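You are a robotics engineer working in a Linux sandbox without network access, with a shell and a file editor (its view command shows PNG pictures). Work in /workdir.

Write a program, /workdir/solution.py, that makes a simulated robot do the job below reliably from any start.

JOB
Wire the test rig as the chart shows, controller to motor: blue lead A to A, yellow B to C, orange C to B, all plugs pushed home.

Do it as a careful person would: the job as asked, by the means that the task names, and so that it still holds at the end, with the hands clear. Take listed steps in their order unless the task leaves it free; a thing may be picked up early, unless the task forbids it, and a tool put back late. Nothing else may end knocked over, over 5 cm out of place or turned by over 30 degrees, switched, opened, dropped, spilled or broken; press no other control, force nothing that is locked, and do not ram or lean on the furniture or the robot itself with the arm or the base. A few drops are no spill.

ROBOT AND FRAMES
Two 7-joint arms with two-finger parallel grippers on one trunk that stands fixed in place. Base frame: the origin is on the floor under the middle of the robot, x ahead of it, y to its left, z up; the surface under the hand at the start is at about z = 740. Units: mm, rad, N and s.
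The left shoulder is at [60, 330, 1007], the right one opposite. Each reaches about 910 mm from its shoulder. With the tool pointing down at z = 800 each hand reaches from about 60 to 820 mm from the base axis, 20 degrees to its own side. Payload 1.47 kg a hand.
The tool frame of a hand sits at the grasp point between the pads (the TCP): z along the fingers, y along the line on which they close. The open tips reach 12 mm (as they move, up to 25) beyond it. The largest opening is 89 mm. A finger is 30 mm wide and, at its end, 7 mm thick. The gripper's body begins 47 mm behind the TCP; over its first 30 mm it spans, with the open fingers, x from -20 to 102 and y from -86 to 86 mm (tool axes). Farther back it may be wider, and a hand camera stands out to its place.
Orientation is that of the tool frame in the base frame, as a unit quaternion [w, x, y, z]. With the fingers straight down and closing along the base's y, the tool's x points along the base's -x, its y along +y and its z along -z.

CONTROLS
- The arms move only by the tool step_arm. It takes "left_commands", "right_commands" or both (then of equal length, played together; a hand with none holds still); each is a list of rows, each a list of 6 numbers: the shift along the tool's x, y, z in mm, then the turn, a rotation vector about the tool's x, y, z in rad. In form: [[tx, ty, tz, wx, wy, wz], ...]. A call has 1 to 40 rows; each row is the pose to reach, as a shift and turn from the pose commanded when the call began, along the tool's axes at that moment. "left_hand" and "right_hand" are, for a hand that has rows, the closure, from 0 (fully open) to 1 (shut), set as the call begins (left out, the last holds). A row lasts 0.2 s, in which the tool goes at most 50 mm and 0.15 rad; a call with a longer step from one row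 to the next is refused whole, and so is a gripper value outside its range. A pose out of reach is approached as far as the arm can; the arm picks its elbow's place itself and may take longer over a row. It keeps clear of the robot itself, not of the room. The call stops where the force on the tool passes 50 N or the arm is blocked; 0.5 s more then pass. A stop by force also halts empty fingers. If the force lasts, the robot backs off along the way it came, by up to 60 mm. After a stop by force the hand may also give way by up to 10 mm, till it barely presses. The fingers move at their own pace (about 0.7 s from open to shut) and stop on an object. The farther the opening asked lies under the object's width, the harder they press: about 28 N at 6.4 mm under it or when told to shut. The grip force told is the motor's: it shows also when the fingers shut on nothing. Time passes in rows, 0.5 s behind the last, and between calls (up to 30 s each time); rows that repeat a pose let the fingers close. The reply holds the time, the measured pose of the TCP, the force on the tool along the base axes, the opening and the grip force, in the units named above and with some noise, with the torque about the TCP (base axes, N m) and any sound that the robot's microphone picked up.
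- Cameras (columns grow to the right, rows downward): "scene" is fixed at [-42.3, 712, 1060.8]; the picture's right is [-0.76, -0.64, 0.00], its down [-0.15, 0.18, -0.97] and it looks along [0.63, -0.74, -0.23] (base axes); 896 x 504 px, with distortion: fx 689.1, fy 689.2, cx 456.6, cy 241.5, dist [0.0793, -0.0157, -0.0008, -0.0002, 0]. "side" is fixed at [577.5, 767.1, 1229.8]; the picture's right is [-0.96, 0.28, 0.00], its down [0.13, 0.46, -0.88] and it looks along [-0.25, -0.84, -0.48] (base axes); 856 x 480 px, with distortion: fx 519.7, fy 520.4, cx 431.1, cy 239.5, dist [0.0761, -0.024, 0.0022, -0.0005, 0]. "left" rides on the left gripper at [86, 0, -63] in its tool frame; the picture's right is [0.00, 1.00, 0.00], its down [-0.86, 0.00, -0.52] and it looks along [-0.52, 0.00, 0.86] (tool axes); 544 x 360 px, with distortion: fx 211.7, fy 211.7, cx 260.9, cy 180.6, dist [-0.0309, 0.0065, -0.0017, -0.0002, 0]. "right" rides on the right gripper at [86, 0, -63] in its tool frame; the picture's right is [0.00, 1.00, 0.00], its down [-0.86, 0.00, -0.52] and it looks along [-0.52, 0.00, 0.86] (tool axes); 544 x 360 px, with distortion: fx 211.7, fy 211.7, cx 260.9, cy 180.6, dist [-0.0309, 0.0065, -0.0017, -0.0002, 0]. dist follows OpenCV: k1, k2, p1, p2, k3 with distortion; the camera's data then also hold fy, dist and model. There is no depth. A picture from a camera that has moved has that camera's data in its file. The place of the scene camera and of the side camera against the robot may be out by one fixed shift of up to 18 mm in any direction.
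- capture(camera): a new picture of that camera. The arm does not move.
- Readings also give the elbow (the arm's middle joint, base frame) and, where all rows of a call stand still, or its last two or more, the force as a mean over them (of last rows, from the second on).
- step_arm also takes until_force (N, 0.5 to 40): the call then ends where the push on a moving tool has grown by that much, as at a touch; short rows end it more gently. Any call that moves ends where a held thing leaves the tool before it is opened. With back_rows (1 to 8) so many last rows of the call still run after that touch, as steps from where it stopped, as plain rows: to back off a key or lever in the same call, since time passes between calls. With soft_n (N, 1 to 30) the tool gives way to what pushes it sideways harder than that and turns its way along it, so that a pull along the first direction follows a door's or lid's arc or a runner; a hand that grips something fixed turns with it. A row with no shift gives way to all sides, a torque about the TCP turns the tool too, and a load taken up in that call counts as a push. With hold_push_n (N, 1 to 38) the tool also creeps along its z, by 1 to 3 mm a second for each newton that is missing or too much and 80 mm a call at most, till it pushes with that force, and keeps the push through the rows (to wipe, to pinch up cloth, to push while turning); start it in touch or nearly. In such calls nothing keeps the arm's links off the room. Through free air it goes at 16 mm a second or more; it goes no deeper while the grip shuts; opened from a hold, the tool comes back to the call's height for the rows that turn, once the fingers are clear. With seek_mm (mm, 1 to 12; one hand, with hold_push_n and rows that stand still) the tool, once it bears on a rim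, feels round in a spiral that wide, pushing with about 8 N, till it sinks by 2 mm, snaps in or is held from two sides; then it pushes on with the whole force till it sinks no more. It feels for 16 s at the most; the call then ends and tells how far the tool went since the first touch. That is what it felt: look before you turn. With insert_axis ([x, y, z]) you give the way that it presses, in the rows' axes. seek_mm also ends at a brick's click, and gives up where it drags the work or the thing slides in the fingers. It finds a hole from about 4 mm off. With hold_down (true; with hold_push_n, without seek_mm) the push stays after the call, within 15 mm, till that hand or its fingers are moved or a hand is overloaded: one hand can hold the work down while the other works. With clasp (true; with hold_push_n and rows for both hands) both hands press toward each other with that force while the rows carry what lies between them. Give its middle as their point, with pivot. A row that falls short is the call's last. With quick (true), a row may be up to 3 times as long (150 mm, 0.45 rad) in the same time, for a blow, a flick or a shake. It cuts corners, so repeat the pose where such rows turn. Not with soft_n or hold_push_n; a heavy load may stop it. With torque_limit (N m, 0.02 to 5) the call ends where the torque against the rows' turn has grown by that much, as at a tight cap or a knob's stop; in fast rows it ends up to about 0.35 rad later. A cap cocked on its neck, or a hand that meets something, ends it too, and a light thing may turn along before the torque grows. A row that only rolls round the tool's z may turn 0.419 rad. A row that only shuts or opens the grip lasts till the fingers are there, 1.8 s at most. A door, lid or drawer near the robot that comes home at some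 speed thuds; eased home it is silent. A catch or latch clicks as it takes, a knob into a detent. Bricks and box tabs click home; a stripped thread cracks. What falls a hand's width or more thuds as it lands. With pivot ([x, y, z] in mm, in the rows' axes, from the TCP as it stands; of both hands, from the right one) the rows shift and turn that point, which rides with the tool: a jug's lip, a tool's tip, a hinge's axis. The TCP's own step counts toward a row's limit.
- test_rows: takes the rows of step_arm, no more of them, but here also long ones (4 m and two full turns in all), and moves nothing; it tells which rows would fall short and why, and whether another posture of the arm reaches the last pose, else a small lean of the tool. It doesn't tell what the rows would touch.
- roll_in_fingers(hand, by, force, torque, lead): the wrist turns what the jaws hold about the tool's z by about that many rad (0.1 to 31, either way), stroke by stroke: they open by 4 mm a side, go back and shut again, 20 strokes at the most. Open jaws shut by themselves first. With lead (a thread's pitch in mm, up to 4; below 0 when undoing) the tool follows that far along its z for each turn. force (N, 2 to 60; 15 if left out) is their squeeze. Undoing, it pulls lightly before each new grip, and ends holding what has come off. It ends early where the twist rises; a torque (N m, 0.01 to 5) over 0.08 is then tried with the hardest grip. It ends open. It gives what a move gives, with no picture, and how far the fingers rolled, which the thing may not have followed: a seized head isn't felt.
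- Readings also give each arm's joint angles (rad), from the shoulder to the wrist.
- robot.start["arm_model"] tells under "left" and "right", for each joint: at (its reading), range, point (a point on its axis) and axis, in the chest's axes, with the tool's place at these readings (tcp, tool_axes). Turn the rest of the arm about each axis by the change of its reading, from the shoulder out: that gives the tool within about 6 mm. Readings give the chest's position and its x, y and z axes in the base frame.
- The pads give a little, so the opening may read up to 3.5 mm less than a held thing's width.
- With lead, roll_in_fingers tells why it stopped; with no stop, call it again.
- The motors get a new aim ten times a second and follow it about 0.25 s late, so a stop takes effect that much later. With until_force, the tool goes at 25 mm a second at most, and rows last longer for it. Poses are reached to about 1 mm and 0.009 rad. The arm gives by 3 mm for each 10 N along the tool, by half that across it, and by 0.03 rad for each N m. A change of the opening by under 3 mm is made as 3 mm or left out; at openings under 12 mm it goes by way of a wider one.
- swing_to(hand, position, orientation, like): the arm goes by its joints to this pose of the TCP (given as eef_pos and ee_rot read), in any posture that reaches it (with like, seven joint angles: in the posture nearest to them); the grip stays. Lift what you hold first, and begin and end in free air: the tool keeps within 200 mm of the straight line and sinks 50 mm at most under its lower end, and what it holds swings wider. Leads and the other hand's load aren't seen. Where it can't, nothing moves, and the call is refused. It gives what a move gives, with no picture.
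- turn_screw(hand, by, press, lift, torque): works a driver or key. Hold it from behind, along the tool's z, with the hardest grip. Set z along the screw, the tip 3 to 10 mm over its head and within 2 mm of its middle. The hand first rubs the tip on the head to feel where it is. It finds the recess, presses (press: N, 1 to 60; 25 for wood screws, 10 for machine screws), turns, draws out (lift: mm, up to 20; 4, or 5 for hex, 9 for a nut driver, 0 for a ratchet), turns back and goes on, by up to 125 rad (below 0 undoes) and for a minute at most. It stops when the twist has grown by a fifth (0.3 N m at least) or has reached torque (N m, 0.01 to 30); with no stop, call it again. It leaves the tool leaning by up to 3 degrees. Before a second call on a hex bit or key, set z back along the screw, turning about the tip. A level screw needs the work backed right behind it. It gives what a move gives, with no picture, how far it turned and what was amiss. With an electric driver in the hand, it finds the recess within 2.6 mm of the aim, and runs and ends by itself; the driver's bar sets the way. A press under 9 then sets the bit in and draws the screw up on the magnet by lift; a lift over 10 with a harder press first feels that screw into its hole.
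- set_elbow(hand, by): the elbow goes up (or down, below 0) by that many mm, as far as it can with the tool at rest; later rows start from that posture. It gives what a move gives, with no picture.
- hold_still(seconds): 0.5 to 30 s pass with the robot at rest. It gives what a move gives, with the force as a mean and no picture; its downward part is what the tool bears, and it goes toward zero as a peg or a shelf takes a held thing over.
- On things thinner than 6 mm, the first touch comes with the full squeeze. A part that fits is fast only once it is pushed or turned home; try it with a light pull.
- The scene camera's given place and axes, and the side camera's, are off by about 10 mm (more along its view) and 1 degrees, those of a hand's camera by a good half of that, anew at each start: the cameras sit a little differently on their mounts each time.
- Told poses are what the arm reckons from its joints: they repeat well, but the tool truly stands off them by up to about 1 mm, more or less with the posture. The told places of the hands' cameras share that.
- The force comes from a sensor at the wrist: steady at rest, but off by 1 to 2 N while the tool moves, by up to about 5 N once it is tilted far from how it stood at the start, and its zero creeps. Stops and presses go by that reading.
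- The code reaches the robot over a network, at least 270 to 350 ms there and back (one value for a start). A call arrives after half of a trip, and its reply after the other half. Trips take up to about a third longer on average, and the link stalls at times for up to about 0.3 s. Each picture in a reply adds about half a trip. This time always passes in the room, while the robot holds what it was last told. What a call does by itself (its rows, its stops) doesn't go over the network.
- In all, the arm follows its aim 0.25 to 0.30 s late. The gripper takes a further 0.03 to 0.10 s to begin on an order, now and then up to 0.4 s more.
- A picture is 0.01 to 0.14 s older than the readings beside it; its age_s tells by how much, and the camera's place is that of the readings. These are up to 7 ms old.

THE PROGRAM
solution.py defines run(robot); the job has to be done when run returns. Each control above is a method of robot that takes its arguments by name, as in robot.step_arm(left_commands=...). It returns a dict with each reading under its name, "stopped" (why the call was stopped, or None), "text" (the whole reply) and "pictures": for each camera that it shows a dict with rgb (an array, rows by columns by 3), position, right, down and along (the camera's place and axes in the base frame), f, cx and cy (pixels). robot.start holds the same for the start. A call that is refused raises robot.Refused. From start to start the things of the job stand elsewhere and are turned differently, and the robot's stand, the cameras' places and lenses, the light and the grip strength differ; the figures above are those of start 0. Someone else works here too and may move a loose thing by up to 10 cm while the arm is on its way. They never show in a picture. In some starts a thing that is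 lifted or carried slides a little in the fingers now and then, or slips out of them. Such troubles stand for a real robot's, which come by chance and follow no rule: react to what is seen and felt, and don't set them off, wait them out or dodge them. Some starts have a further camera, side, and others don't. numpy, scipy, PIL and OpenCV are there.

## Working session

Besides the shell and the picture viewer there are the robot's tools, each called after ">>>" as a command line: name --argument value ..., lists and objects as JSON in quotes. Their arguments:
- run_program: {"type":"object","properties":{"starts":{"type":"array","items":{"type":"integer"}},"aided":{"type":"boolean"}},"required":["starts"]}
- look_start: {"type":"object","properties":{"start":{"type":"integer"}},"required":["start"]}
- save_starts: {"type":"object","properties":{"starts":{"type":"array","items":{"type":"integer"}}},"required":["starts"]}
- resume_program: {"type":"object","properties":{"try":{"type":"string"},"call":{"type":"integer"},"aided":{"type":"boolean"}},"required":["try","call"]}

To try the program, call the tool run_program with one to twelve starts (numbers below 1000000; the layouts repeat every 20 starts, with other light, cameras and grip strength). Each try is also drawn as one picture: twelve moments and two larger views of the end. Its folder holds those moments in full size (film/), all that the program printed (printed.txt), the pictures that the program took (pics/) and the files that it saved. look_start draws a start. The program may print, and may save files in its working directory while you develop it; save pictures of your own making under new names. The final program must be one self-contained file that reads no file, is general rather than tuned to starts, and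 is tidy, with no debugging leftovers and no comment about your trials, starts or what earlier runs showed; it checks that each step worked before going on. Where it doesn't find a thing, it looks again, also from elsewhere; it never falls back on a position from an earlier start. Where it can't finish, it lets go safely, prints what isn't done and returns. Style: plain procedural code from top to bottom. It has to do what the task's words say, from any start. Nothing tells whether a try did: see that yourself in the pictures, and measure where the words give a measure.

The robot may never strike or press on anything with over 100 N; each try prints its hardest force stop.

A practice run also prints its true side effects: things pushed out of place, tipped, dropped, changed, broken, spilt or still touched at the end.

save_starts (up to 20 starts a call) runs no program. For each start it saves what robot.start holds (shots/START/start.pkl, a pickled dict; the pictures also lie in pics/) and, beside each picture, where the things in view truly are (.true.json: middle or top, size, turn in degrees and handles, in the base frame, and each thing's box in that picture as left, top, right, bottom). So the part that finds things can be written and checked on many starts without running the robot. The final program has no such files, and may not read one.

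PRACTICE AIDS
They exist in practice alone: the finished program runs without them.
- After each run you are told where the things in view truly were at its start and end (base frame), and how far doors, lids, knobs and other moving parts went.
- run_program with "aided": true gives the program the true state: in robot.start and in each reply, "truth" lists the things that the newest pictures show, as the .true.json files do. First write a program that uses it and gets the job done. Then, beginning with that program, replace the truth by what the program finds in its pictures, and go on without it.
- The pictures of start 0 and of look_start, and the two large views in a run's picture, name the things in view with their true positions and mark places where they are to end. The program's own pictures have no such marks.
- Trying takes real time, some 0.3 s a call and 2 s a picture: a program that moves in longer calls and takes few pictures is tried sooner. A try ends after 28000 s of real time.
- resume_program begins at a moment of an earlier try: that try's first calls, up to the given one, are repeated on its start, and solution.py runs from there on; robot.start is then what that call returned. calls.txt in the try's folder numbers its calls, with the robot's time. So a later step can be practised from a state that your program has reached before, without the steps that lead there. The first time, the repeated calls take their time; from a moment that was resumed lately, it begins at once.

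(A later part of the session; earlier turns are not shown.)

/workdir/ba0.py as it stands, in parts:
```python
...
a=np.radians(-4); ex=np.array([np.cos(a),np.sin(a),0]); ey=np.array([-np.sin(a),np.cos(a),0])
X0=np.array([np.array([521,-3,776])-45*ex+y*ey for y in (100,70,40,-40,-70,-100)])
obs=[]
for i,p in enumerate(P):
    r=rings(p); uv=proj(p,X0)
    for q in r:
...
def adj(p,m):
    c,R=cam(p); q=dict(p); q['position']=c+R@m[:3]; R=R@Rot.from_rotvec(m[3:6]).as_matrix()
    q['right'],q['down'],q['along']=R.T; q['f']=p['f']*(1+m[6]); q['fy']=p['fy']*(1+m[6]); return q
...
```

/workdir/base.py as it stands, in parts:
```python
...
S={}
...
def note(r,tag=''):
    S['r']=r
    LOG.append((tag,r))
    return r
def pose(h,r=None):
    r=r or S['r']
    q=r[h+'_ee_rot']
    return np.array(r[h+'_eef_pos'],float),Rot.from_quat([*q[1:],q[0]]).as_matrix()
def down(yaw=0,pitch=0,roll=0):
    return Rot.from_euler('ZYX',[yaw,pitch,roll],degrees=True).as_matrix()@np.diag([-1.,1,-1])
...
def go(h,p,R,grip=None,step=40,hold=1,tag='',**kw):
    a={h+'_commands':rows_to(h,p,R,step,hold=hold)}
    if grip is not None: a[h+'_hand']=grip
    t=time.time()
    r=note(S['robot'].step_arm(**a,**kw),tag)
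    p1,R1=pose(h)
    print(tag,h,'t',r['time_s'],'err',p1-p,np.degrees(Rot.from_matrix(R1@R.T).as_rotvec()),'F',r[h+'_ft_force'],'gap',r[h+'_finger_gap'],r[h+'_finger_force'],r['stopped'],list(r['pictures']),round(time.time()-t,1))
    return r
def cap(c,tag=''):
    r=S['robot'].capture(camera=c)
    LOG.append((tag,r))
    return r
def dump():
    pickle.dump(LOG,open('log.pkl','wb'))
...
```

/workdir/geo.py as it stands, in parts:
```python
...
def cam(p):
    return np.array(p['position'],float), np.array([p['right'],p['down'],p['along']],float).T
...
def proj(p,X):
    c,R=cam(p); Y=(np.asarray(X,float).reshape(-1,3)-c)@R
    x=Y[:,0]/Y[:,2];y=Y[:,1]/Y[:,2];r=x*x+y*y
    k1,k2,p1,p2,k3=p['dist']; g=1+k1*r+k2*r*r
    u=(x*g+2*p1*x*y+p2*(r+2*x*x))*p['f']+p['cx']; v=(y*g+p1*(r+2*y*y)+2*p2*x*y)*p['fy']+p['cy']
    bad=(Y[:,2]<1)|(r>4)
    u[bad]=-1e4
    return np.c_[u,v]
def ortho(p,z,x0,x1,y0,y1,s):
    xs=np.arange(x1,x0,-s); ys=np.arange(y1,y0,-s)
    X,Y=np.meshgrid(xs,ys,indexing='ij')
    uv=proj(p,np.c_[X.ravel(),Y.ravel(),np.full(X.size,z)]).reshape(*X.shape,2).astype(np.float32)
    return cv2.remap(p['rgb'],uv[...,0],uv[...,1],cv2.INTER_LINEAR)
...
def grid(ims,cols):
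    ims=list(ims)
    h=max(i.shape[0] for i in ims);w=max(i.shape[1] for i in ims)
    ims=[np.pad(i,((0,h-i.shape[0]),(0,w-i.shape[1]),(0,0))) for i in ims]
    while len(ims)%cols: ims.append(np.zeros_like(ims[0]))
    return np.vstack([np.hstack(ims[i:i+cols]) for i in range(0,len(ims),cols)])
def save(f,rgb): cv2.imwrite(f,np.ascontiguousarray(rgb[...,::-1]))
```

```bash
cd /workdir; sed -i 's/\[521,-3,776\])-45\*ex+y\*ey for y in (100,70,40,-40,-70,-100)/[521,-3,778.5])-53*ex+y*ey for y in (100,72,44,-44,-72,-100)/; s/r=rings(p); uv=proj(p,X0)/r=rings(p); c,R=cam(p); uv=proj(dict(p,position=c+R@[-4.4,2.8,5]),X0)/' ba0.py; cat >> ba0.py <<'E'
Q=[adj(p,s.x[18:]) for p in P]
ims=[]
for i in (6,9,8,7):
    u=np.arange(130,-130,-.15); v=np.arange(62,0,-.15); V,U=np.meshgrid(v,u,indexing='ij')
    e=X[0]-X[5]; e[2]=0; e/=np.linalg.norm(e); o=X.mean(0); o[2]=740
    uv=proj(Q[i],o+U[...,None]*e+V[...,None]*[0,0,1]).reshape(*U.shape,2).astype(np.float32)
    im=cv2.remap(Q[i]['rgb'],uv[...,0],uv[...,1],cv2.INTER_CUBIC)
    for y in range(-130,130,10): cv2.line(im,(int((130-y)/.15),0),(int((130-y)/.15),15),(0,255,0))
    for z in range(0,62,10): cv2.line(im,(0,int((62-z)/.15)),(15,int((62-z)/.15)),(0,255,0))
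    ims.append(im)
save('v/a.png',grid(ims,1))
E
python3 ba0.py
```

```text
012345012345013451234532101234501234012345012345012345[[473.56  99.58 778.24]
 [471.83  71.63 778.29]
 [470.13  43.74 778.26]
 [464.87 -44.07 778.18]
 [463.26 -71.96 778.14]
 [461.59 -99.93 778.11]] [-3.74  3.37  5.71] [-0.15  0.41  0.41] -5.019821820283317e-07 0.19141727407192802
[[ -54.48   99.02   38.24]
 [ -54.26   71.02   38.29]
 [ -54.01   43.08   38.26]
 [ -53.12  -44.89   38.18]
 [ -52.78  -72.82   38.14]
 [ -52.5  -100.84   38.11]]
[28.   27.94 87.97 27.94 28.02]
[[473.49  99.6  778.21]
 [471.74  71.65 778.27]
 [470.06  43.75 778.21]
 [464.86 -44.1  778.1 ]
 [463.27 -72.   778.05]
 [461.56 -99.98 778.05]] [-3.8   3.47  6.47] [-0.08  0.43  0.4 ] -0.005565591712433616 0.18198942679248978
[[ -54.55   99.04   38.21]
 [ -54.34   71.03   38.27]
 [ -54.07   43.08   38.21]
 [ -53.14  -44.91   38.1 ]
 [ -52.78  -72.86   38.05]
 [ -52.53 -100.89   38.05]]
[28.01 27.95 88.   27.95 28.02]
[-0.09 -0.1  -0.06 -0.13 -0.09 -0.15  0.05 -0.18  0.05 -0.05  0.08  0.01  0.45  0.22  0.33  0.21  0.27  0.17  0.38  0.29 -0.    0.38 -0.02  0.34  0.42 -0.28  0.48 -0.27  0.43 -0.18  0.38 -0.19  0.4
 -0.22  0.06  0.14  0.18  0.09  0.15  0.13  0.25  0.05  0.32 -0.    0.15  0.03 -0.04  0.04 -0.06  0.12 -0.11  0.14 -0.08 -0.06  0.04  0.04 -0.01  0.06 -0.04  0.15 -0.16  0.11 -0.07 -0.3  -0.06 -0.21
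 -0.06 -0.24 -0.15 -0.08  0.   -0.11 -0.09  0.25 -0.2   0.1  -0.09  0.07 -0.15  0.05 -0.1  -0.    0.02  0.03 -0.03  0.   -0.05  0.05 -0.07 -0.02 -0.26 -0.11 -0.16 -0.04 -0.25 -0.11 -0.2   0.02 -0.11
  0.04 -0.05  0.05 -0.28 -0.02 -0.27 -0.09 -0.27 -0.15 -0.01]
```

View /workdir/v/a.png

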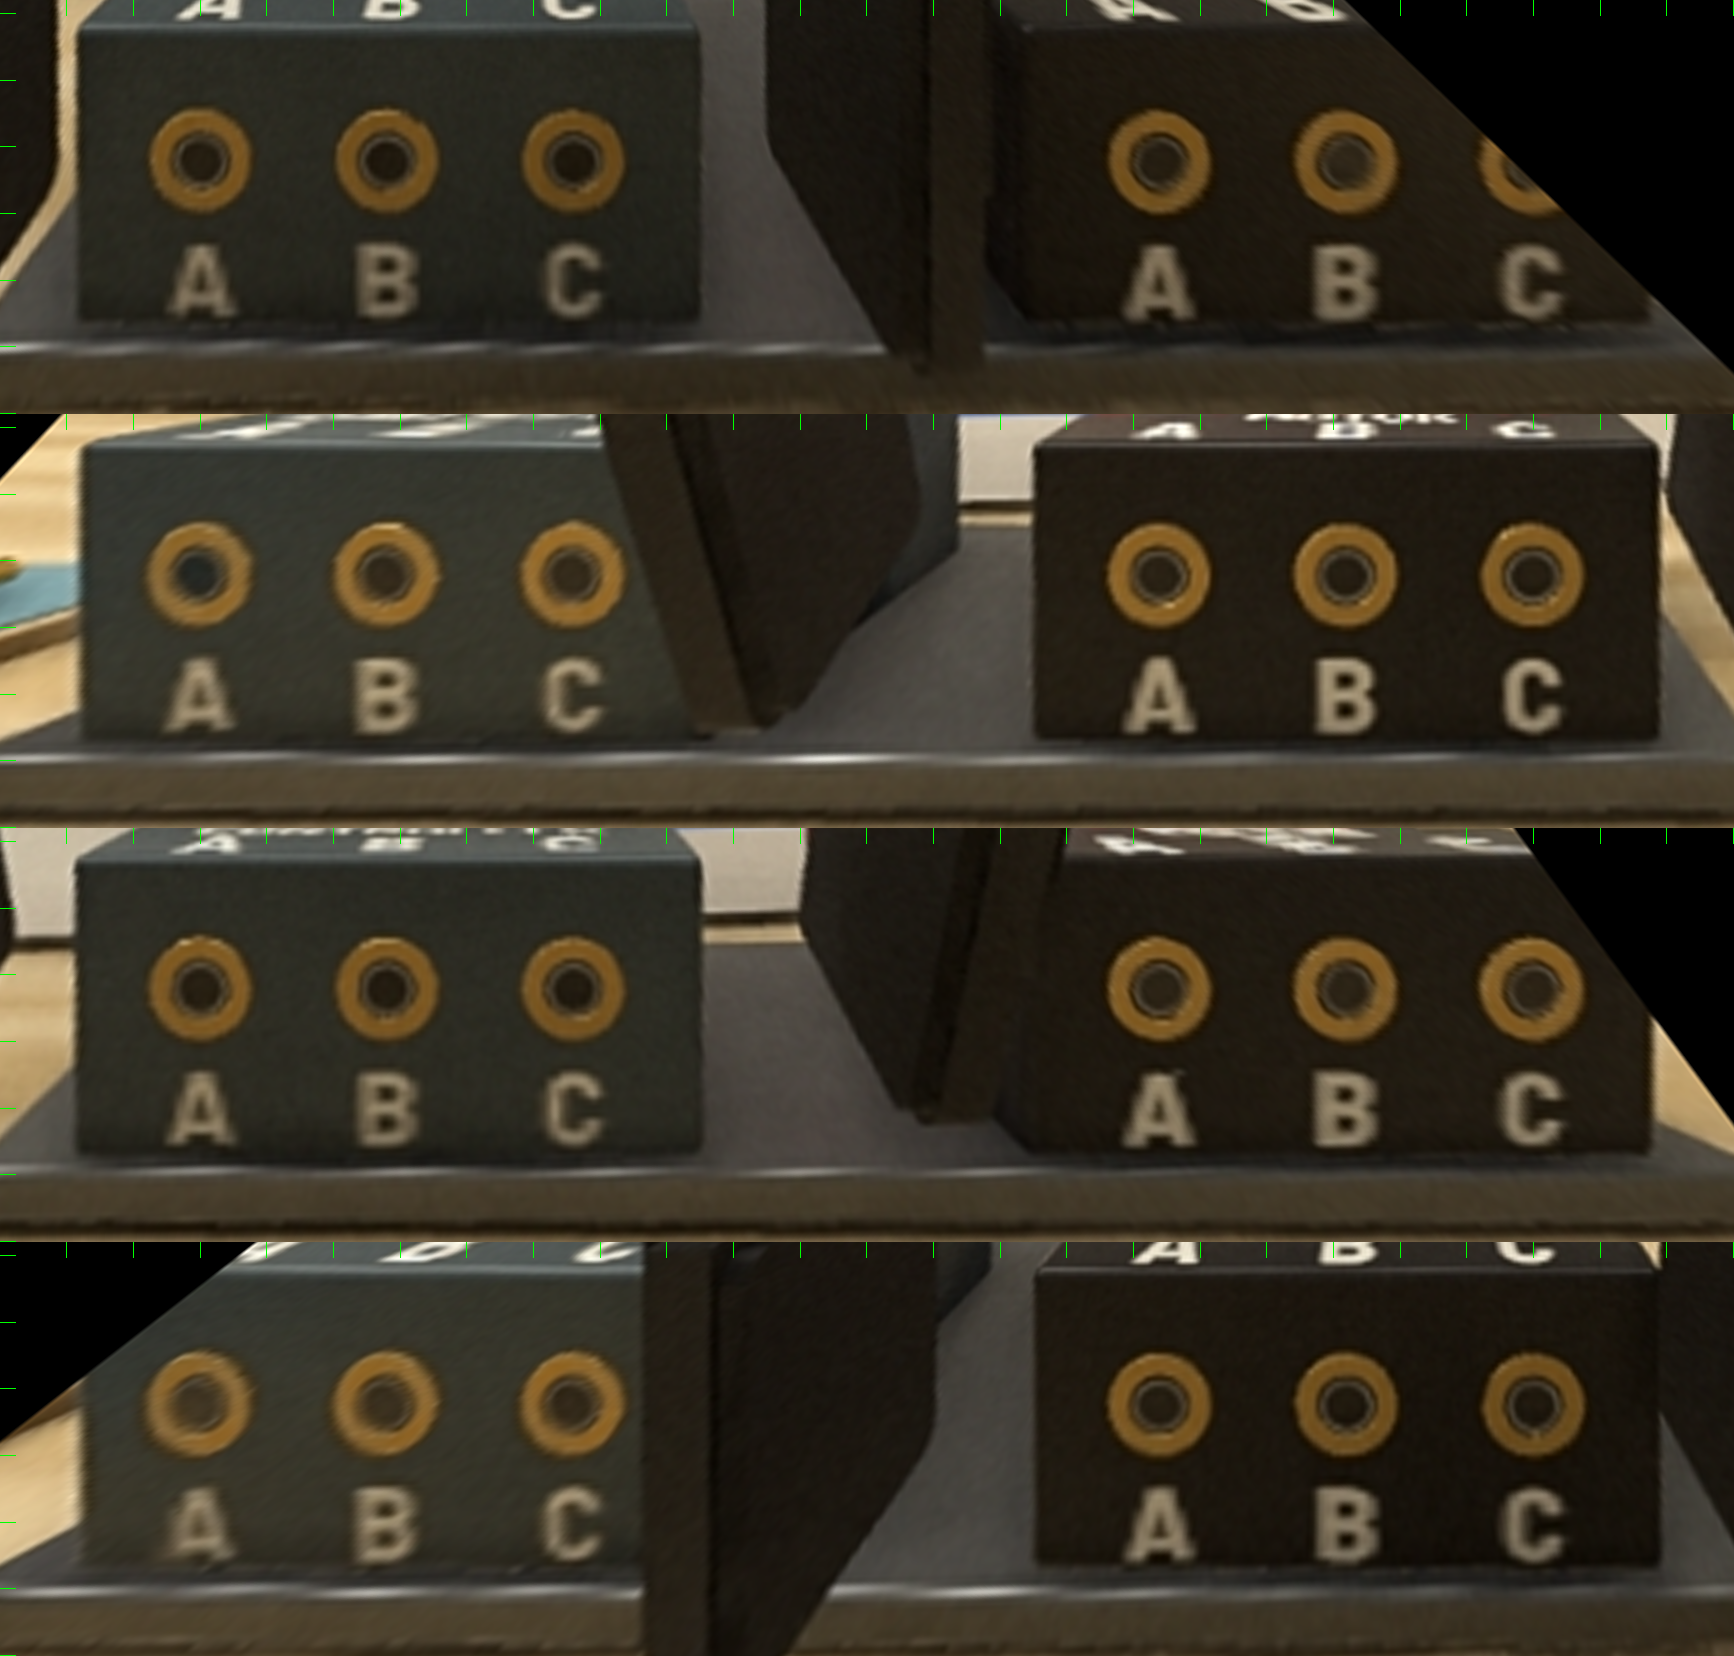

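```bash
cd /workdir; cat > m1.py <<'E'
from geo import *
L=pickle.load(open('runs/002_start0/log.pkl','rb'))
m=np.r_[-3.74,3.37,5.71,np.radians([-0.15,0.41,0.41]),0]
def adj(p,m):
    c,R=cam(p); q=dict(p); q['position']=c+R@m[:3]; R=R@Rot.from_rotvec(m[3:6]).as_matrix()
    q['right'],q['down'],q['along']=R.T; return q
V=[]
for i,(t,r) in enumerate(L):
    if i and r['pictures']: V.append((L[i-1][1],adj(r['pictures']['left'],m)))
ims=[]
for k,sg in ((10,1),(10,-1),(11,1),(11,-1)):
    r,p=V[k]; q=r['left_ee_rot']; R=Rot.from_quat([*q[1:],q[0]]).as_matrix(); c=np.array(r['left_eef_pos'])
    s=.15; Z,X=np.meshgrid(np.arange(-40,35,s),np.arange(-30,30,s),indexing='ij')
    W=c+np.stack([X,X*0+sg*r['left_finger_gap']/2,Z],-1)@R.T
    uv=proj(p,W).reshape(*X.shape,2).astype(np.float32)
    im=cv2.remap(p['rgb'],uv[...,0],uv[...,1],cv2.INTER_CUBIC); im=(255*(im/255.)**.5).astype(np.uint8)
    for x in range(-30,30,10): cv2.line(im,(int((x+30)/s),0),(int((x+30)/s),999),(0,255,0) if x else (255,0,0))
    for z in range(-40,35,10): cv2.line(im,(0,int((z+40)/s)),(999,int((z+40)/s)),(0,255,0) if z else (255,0,0))
    ims.append(im)
p=V[10][1]
o=ortho(p,753,480,560,200,380,.1125).copy()
for x in range(480,560,10): cv2.line(o,(0,int((560-x)/.1125)),(1600,int((560-x)/.1125)),(255,0,0))
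for y in range(200,380,10): cv2.line(o,(int((380-y)/.1125),0),(int((380-y)/.1125),30),(255,0,0))
save('v/a.png',grid([np.hstack(ims),o],1))
E
python3 m1.py
```

```text
(no output)
```

View /workdir/v/a.png

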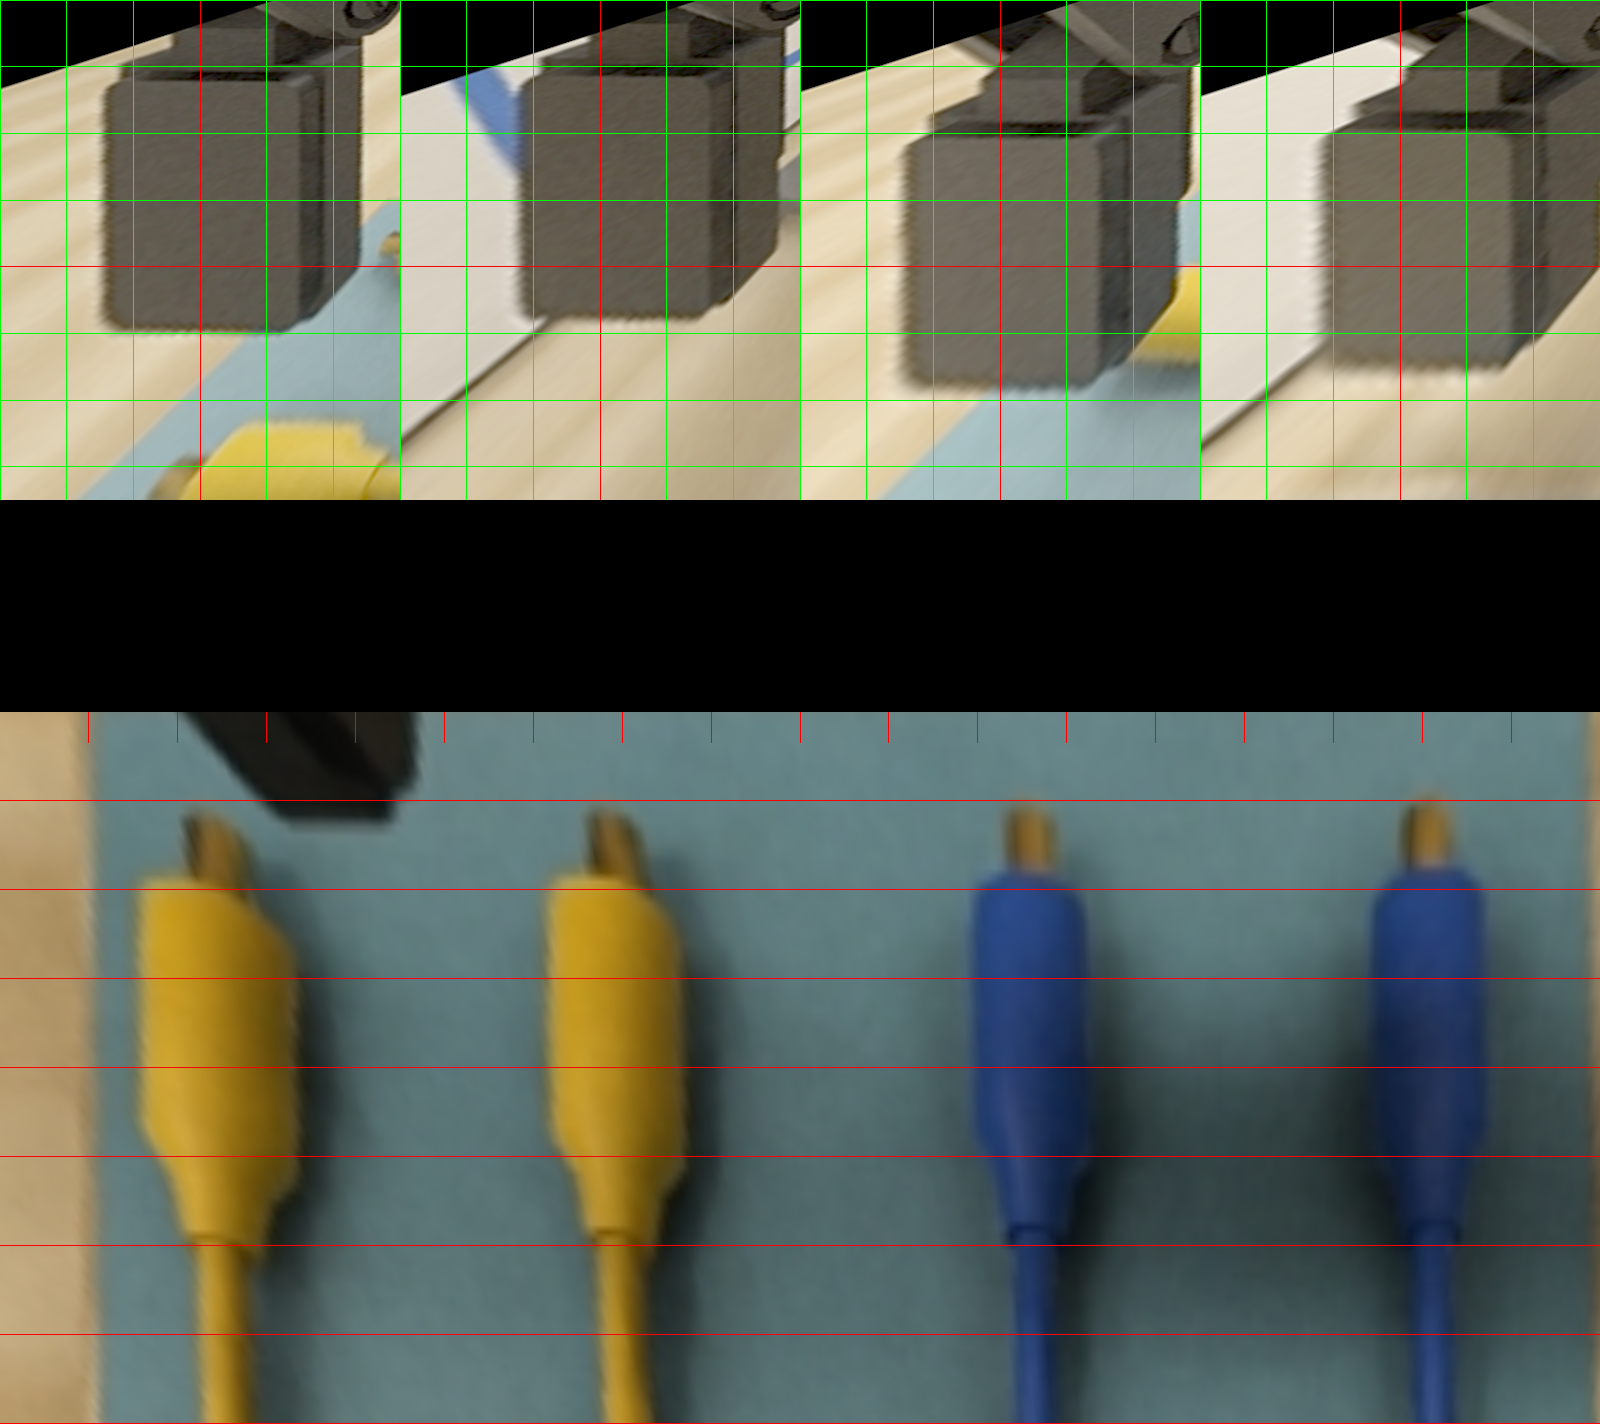

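```bash
cd /workdir; cat base.py > solution.py; cat >> solution.py <<'E'
def rel(h,d,n=1,hold=0,grip=None,tag='',**kw):
    R=pose(h)[1]; v=R.T@np.array(d,float)
    rows=[[*map(float,v*k/n),0,0,0] for k in range(1,n+1)]; rows+=[rows[-1]]*hold
    a={h+'_commands':rows}
    if grip is not None: a[h+'_hand']=grip
    r=note(S['robot'].step_arm(**a,**kw),tag)
    print(tag,'t',r['time_s'],r[h+'_eef_pos'],r[h+'_ee_rot'],'F',r[h+'_ft_force'],r[h+'_torque'],'gap',r[h+'_finger_gap'],r[h+'_finger_force'],r['stopped'],[l for l in r['text'].split('\n') if not l.startswith(('left','right','chest','time'))])
    return r
def truth(r,names=('plug','rig')):
    print('   ',[(t['name'][:3],t['centre'],t['yaw'],t['tilt']) for t in r['truth'] if any(n in t['name'] for n in names)])
def run(robot):
    S['robot']=robot; note(robot.start,'start')
    h='left'
    try:
        r=note(robot.set_elbow(hand='right',by=60)); print(r['text'])
        go(h,[517,220,810],down(1),grip=0.68)
        cap(h)
        go(h,[517,220,780],down(1))
        rel(h,[0,0,-15],n=10,until_force=4,tag='touch')
        rel(h,[0,0,0],n=3,tag='still')
        p=pose(h)[0]
        rel(h,[0,0,2],n=1,hold=1,tag='up')
        rel(h,[0,0,0],n=5,grip=1,tag='grip')
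        truth(cap(h))
        rel(h,[0,0,45],n=3,hold=1,tag='lift')
        truth(cap(h)); cap('side')
        off=pose(h)[0][2]-45-753
        a=np.radians(-3.45); ex=np.array([np.cos(a),np.sin(a),0])
        s=np.array([473.56,99.58,778.2+off])
        go(h,[430,220,s[2]+15],down(0))
        go(h,s-ex*45,down(-3.45),step=25)
        truth(cap(h)); cap('side'); cap('scene')
        go(h,s-ex*35,down(-3.45))
        truth(cap(h))
        for k in range(16):
            r=rel(h,ex*1.5,n=1,hold=2,tag='in')
            if k%4==3: truth(cap(h))
            if abs(r['left_ft_force'][0])>30: break
        truth(cap(h)); cap('side'); cap('scene')
    finally:
        dump()
E
```

```text
(no output)
```

>>> run_program --starts '[0]' --aided true

```text
start 0: the program ran to its end; ended at 53 s after 42 calls; force stops 0; side effects: ph blue lead b is still touched; picture: runs/003_start0/film.png
truly, at the start (base frame, mm): blue phase lead middle [432.0, 241.0, 750.0]; blue bullet plug middle [524.0, 264.0, 753.0], turned -90.0 degrees; blue bullet plug middle [524.0, 220.0, 753.0], turned -89.0 degrees; yellow phase lead middle [431.0, 331.0, 750.0]; yellow bullet plug middle [523.0, 354.0, 753.0], turned -90.0 degrees; yellow bullet plug middle [523.0, 310.0, 753.0], turned -89.0 degrees; orange phase lead middle [416.0, -358.0, 750.0]; orange bullet plug middle [503.0, -322.0, 753.0], turned -81.0 degrees; orange bullet plug middle [510.0, -366.0, 753.0], turned -81.0 degrees; first lead board middle [456.0, 286.0, 743.0], turned -89.0 degrees; motor test rig middle [521.0, -3.0, 774.0], turned -94.0 degrees; second lead board middle [440.0, -355.0, 743.0], turned -81.0 degrees; wiring chart middle [711.0, 4.0, 873.0], turned -87.0 degrees
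truly, at the end (base frame, mm): blue phase lead middle [362.0, 140.0, 755.0]; blue bullet plug middle [423.0, 235.0, 753.0], turned -49.0 degrees; blue bullet plug middle [462.0, 101.0, 776.0], turned -93.0 degrees; yellow phase lead middle [431.0, 331.0, 750.0]; yellow bullet plug middle [523.0, 354.0, 753.0], turned -90.0 degrees; yellow bullet plug middle [523.0, 310.0, 753.0], turned -89.0 degrees; orange phase lead middle [416.0, -358.0, 750.0]; orange bullet plug middle [503.0, -322.0, 753.0], turned -81.0 degrees; orange bullet plug middle [510.0, -366.0, 753.0], turned -81.0 degrees; motor test rig middle [521.0, -3.0, 774.0], turned -94.0 degrees; first lead board middle [456.0, 286.0, 743.0], turned -89.0 degrees; wiring chart middle [711.0, 4.0, 873.0], turned -87.0 degrees; second lead board middle [440.0, -355.0, 743.0], turned -81.0 degrees
] F [-3.7, 0.4, -2.7] [0.03, 0.18, 0.01] gap 12.0 27.7 None []
in t 35.5 [447.5, 101.3, 797.5] [-0.004, 0.029, 1.0, 0.003] F [-6.0, 1.0, -1.7] [0.05, 0.2, 0.02] gap 12.0 27.9 None []
in t 37.0 [447.9, 101.3, 797.6] [-0.004, 0.029, 1.0, 0.003] F [-7.5, 1.4, -1.2] [0.06, 0.18, 0.03] gap 12.0 28.0 None []
    [('blu', [424.0, 235.0, 753.0], -51.0, 90), ('blu', [455.0, 101.0, 777.0], -93.0, 89), ('yel', [523.0, 354.0, 753.0], -90.0, 90), ('yel', [523.0, 310.0, 753.0], -89.0, 90), ('ora', [503.0, -322.0, 753.0], -81.0, 90), ('ora', [510.0, -366.0, 753.0], -81.0, 90), ('mot', [521.0, -3.0, 774.0], -94.0, 0)]
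in t 39.1 [449.6, 101.2, 797.5] [-0.005, 0.029, 1.0, 0.003] F [-7.8, 1.5, -1.1] [0.06, 0.19, 0.04] gap 12.0 28.5 None []
in t 40.7 [449.9, 101.2, 797.6] [-0.006, 0.03, 1.0, 0.003] F [-10.5, 1.9, 0.3] [0.06, 0.2, 0.05] gap 12.0 27.4 None []
in t 42.1 [450.2, 101.3, 797.3] [-0.007, 0.03, 1.0, 0.004] F [-12.2, 2.4, 1.2] [0.05, 0.21, 0.05] gap 12.0 27.7 None []
in t 43.7 [450.6, 101.3, 797.6] [-0.008, 0.03, 1.0, 0.004] F [-14.7, 2.8, 2.5] [0.06, 0.22, 0.06] gap 12.0 27.1 None []
    [('blu', [424.0, 235.0, 753.0], -51.0, 90), ('blu', [457.0, 101.0, 777.0], -93.0, 88), ('yel', [523.0, 354.0, 753.0], -90.0, 90), ('yel', [523.0, 310.0, 753.0], -89.0, 90), ('ora', [503.0, -322.0, 753.0], -81.0, 90), ('ora', [510.0, -366.0, 753.0], -81.0, 90), ('mot', [521.0, -3.0, 774.0], -94.0, 0)]
in t 45.9 [451.4, 101.2, 797.6] [-0.009, 0.03, 1.0, 0.005] F [-17.5, 3.3, 3.9] [0.08, 0.25, 0.07] gap 12.0 27.9 None []
in t 47.3 [451.5, 101.1, 797.7] [-0.009, 0.03, 1.0, 0.005] F [-18.4, 3.5, 4.5] [0.09, 0.27, 0.07] gap 12.0 27.9 None []
in t 48.8 [454.8, 101.1, 797.5] [-0.009, 0.03, 1.0, 0.005] F [-15.8, 2.9, 2.9] [0.08, 0.26, 0.06] gap 12.0 27.9 None ['heard: snap']
in t 50.3 [455.7, 101.1, 797.4] [-0.009, 0.03, 1.0, 0.005] F [-17.4, 3.3, 3.8] [0.07, 0.2, 0.06] gap 12.0 27.9 None []
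    [('blu', [423.0, 235.0, 753.0], -49.0, 90), ('blu', [462.0, 101.0, 776.0], -93.0, 88), ('yel', [523.0, 354.0, 753.0], -90.0, 90), ('yel', [523.0, 310.0, 753.0], -89.0, 90), ('ora', [503.0, -322.0, 753.0], -81.0, 90), ('ora', [510.0, -366.0, 753.0], -81.0, 90), ('mot', [521.0, -3.0, 774.0], -94.0, 0)]
    [('blu', [423.0, 235.0, 753.0], -49.0, 90), ('blu', [462.0, 101.0, 776.0], -93.0, 88), ('yel', [523.0, 354.0, 753.0], -90.0, 90), ('yel', [523.0, 310.0, 753.0], -89.0, 90), ('ora', [503.0, -322.0, 753.0], -81.0, 90), ('ora', [510.0, -366.0, 753.0], -81.0, 90), ('mot', [521.0, -3.0, 774.0], -94.0, 0)]
```

```bash
cd /workdir; cut -c1-260 runs/003_start0/printed.txt | grep -v '^left_\|^chest'; python3 - <<'E'
from geo import *
L=pickle.load(open('runs/003_start0/log.pkl','rb'))
P=[p['rgb'] for t,r in L[1:] for c,p in r['pictures'].items() if c=='left']
Q=[p['rgb'] for t,r in L[1:] for c,p in r['pictures'].items() if c!='left']
print(len(P),len(Q))
save('v/a.png',grid([P[i] for i in (0,1,2,3,4,8)],3))
save('v/b.png',grid(Q[-4:],2))
E
```

```text
time_s: 1.3
right_eef_pos: [419.8, -194.5, 1053.3]
right_ee_rot: [0.0, -0.001, 1.0, 0.0]
right_ft_force: [-0.1, 0.2, 0.4]
right_torque: [-0.01, 0.0, 0.0]
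right_finger_gap: 88.9
right_finger_force: 0.1
right_joint angles: [1.121, -0.412, -0.627, 2.112, -0.241, 1.375, -2.56]
right_elbow: [52.9, -414.1, 1292.1]
right hand out of reach, approached as far as the arm can: row 1
 left t 3.9 err [-0.3  0.4  0.2] [ 0.23 -0.11  0.15] F [0.0, -0.2, 0.3] gap 28.9 0.1 None [] 2.2
 left t 5.9 err [ 0.3 -0.5 -0.4] [-0.23  0.23  0.15] F [0.0, -0.2, 0.0] gap 28.9 0.1 None [] 1.1
touch t 8.3 [517.2, 219.4, 771.7] [-0.002, -0.01, 1.0, -0.001] F [0.3, -0.1, 0.3] [0.02, 0.05, 0.0] gap 28.9 0.1 stopped in row 7 (left hand): the force on the tool changed by as much as was asked; the commanded pose now lies on the row's line, as far along as
still t 9.8 [517.3, 219.4, 771.7] [-0.002, -0.01, 1.0, -0.002] F [0.1, -0.1, 0.1] [0.03, 0.03, 0.01] gap 28.9 0.1 None []
up t 11.1 [517.1, 219.5, 774.0] [-0.002, -0.01, 1.0, -0.002] F [0.0, 0.1, -0.1] [-0.02, 0.02, 0.0] gap 28.9 0.1 None []
grip t 13.2 [517.1, 219.5, 773.9] [-0.002, -0.01, 1.0, -0.002] F [0.1, 0.1, -0.1] [0.0, 0.02, 0.01] gap 12.0 27.9 None []
    [('blu', [524.0, 264.0, 753.0], -90.0, 90), ('blu', [524.0, 219.0, 753.0], -89.0, 90), ('yel', [523.0, 354.0, 753.0], -90.0, 90), ('yel', [523.0, 310.0, 753.0], -89.0, 90), ('ora', [503.0, -322.0, 753.0], -81.0, 90), ('ora', [510.0, -366.0, 753.0], -81.0, 
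lift t 15.5 [517.3, 219.9, 818.9] [-0.002, -0.01, 1.0, -0.002] F [0.0, 0.0, -0.2] [-0.01, 0.01, 0.01] gap 12.0 27.6 None []
    [('blu', [524.0, 266.0, 753.0], -87.0, 90), ('blu', [524.0, 220.0, 798.0], -89.0, 90), ('yel', [523.0, 354.0, 753.0], -90.0, 90), ('yel', [523.0, 310.0, 753.0], -89.0, 90), ('ora', [503.0, -322.0, 753.0], -81.0, 90), ('ora', [510.0, -366.0, 753.0], -81.0, 
 left t 18.4 err [-0.3  0.   0.1] [ 0.   -0.11 -0.11] F [0.1, -0.1, -0.2] gap 12.0 28.2 None [] 2.7
 left t 20.5 err [-1.04 -0.09 -0.1 ] [-0.24 -0.22 -0.33] F [-0.1, 0.1, 0.0] gap 12.0 27.5 None [] 3.4
    [('blu', [425.0, 238.0, 753.0], -56.0, 90), ('blu', [435.0, 102.0, 778.0], -94.0, 91), ('yel', [523.0, 354.0, 753.0], -90.0, 90), ('yel', [523.0, 310.0, 753.0], -89.0, 90), ('ora', [503.0, -322.0, 753.0], -81.0, 90), ('ora', [510.0, -366.0, 753.0], -81.0, 
 left t 23.5 err [ 0.68  0.01 -0.2 ] [0.23 0.11 0.13] F [0.1, -0.2, 0.0] gap 12.0 27.6 None [] 2.0
    [('blu', [424.0, 236.0, 753.0], -54.0, 90), ('blu', [446.0, 101.0, 778.0], -93.0, 90), ('yel', [523.0, 354.0, 753.0], -90.0, 90), ('yel', [523.0, 310.0, 753.0], -89.0, 90), ('ora', [503.0, -322.0, 753.0], -81.0, 90), ('ora', [510.0, -366.0, 753.0], -81.0, 
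in t 25.6 [440.4, 101.7, 798.9] [-0.001, 0.029, 1.0, 0.002] F [0.0, 0.0, 0.1] [0.02, 0.0, 0.0] gap 12.0 27.7 None []
in t 27.1 [441.9, 101.5, 798.5] [-0.001, 0.029, 1.0, 0.002] F [0.0, 0.0, 0.0] [0.01, 0.0, 0.01] gap 12.0 28.6 None []
in t 28.7 [443.5, 101.2, 798.6] [-0.001, 0.029, 1.0, 0.002] F [-0.2, 0.0, -0.1] [0.01, -0.04, 0.01] gap 12.0 28.1 None []
in t 30.3 [444.6, 101.3, 798.5] [-0.001, 0.029, 1.0, 0.002] F [-0.1, 0.0, -0.3] [0.03, 0.01, 0.01] gap 12.0 27.7 None []
    [('blu', [424.0, 235.0, 753.0], -52.0, 90), ('blu', [452.0, 101.0, 778.0], -93.0, 90), ('yel', [523.0, 354.0, 753.0], -90.0, 90), ('yel', [523.0, 310.0, 753.0], -89.0, 90), ('ora', [503.0, -322.0, 753.0], -81.0, 90), ('ora', [510.0, -366.0, 753.0], -81.0, 
in t 32.4 [445.2, 101.6, 797.6] [-0.003, 0.029, 1.0, 0.002] F [-2.0, -0.3, -3.9] [0.03, 0.17, -0.01] gap 12.0 27.8 None []
in t 34.0 [446.7, 101.4, 797.6] [-0.003, 0.029, 1.0, 0.002] F [-3.7, 0.4, -2.7] [0.03, 0.18, 0.01] gap 12.0 27.7 None []
in t 35.5 [447.5, 101.3, 797.5] [-0.004, 0.029, 1.0, 0.003] F [-6.0, 1.0, -1.7] [0.05, 0.2, 0.02] gap 12.0 27.9 None []
in t 37.0 [447.9, 101.3, 797.6] [-0.004, 0.029, 1.0, 0.003] F [-7.5, 1.4, -1.2] [0.06, 0.18, 0.03] gap 12.0 28.0 None []
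    [('blu', [424.0, 235.0, 753.0], -51.0, 90), ('blu', [455.0, 101.0, 777.0], -93.0, 89), ('yel', [523.0, 354.0, 753.0], -90.0, 90), ('yel', [523.0, 310.0, 753.0], -89.0, 90), ('ora', [503.0, -322.0, 753.0], -81.0, 90), ('ora', [510.0, -366.0, 753.0], -81.0, 
in t 39.1 [449.6, 101.2, 797.5] [-0.005, 0.029, 1.0, 0.003] F [-7.8, 1.5, -1.1] [0.06, 0.19, 0.04] gap 12.0 28.5 None []
in t 40.7 [449.9, 101.2, 797.6] [-0.006, 0.03, 1.0, 0.003] F [-10.5, 1.9, 0.3] [0.06, 0.2, 0.05] gap 12.0 27.4 None []
in t 42.1 [450.2, 101.3, 797.3] [-0.007, 0.03, 1.0, 0.004] F [-12.2, 2.4, 1.2] [0.05, 0.21, 0.05] gap 12.0 27.7 None []
in t 43.7 [450.6, 101.3, 797.6] [-0.008, 0.03, 1.0, 0.004] F [-14.7, 2.8, 2.5] [0.06, 0.22, 0.06] gap 12.0 27.1 None []
    [('blu', [424.0, 235.0, 753.0], -51.0, 90), ('blu', [457.0, 101.0, 777.0], -93.0, 88), ('yel', [523.0, 354.0, 753.0], -90.0, 90), ('yel', [523.0, 310.0, 753.0], -89.0, 90), ('ora', [503.0, -322.0, 753.0], -81.0, 90), ('ora', [510.0, -366.0, 753.0], -81.0, 
in t 45.9 [451.4, 101.2, 797.6] [-0.009, 0.03, 1.0, 0.005] F [-17.5, 3.3, 3.9] [0.08, 0.25, 0.07] gap 12.0 27.9 None []
in t 47.3 [451.5, 101.1, 797.7] [-0.009, 0.03, 1.0, 0.005] F [-18.4, 3.5, 4.5] [0.09, 0.27, 0.07] gap 12.0 27.9 None []
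in t 48.8 [454.8, 101.1, 797.5] [-0.009, 0.03, 1.0, 0.005] F [-15.8, 2.9, 2.9] [0.08, 0.26, 0.06] gap 12.0 27.9 None ['heard: snap']
in t 50.3 [455.7, 101.1, 797.4] [-0.009, 0.03, 1.0, 0.005] F [-17.4, 3.3, 3.8] [0.07, 0.2, 0.06] gap 12.0 27.9 None []
    [('blu', [423.0, 235.0, 753.0], -49.0, 90), ('blu', [462.0, 101.0, 776.0], -93.0, 88), ('yel', [523.0, 354.0, 753.0], -90.0, 90), ('yel', [523.0, 310.0, 753.0], -89.0, 90), ('ora', [503.0, -322.0, 753.0], -81.0, 90), ('ora', [510.0, -366.0, 753.0], -81.0, 
    [('blu', [423.0, 235.0, 753.0], -49.0, 90), ('blu', [462.0, 101.0, 776.0], -93.0, 88), ('yel', [523.0, 354.0, 753.0], -90.0, 90), ('yel', [523.0, 310.0, 753.0], -89.0, 90), ('ora', [503.0, -322.0, 753.0], -81.0, 90), ('ora', [510.0, -366.0, 753.0], -81.0, 
10 5
```

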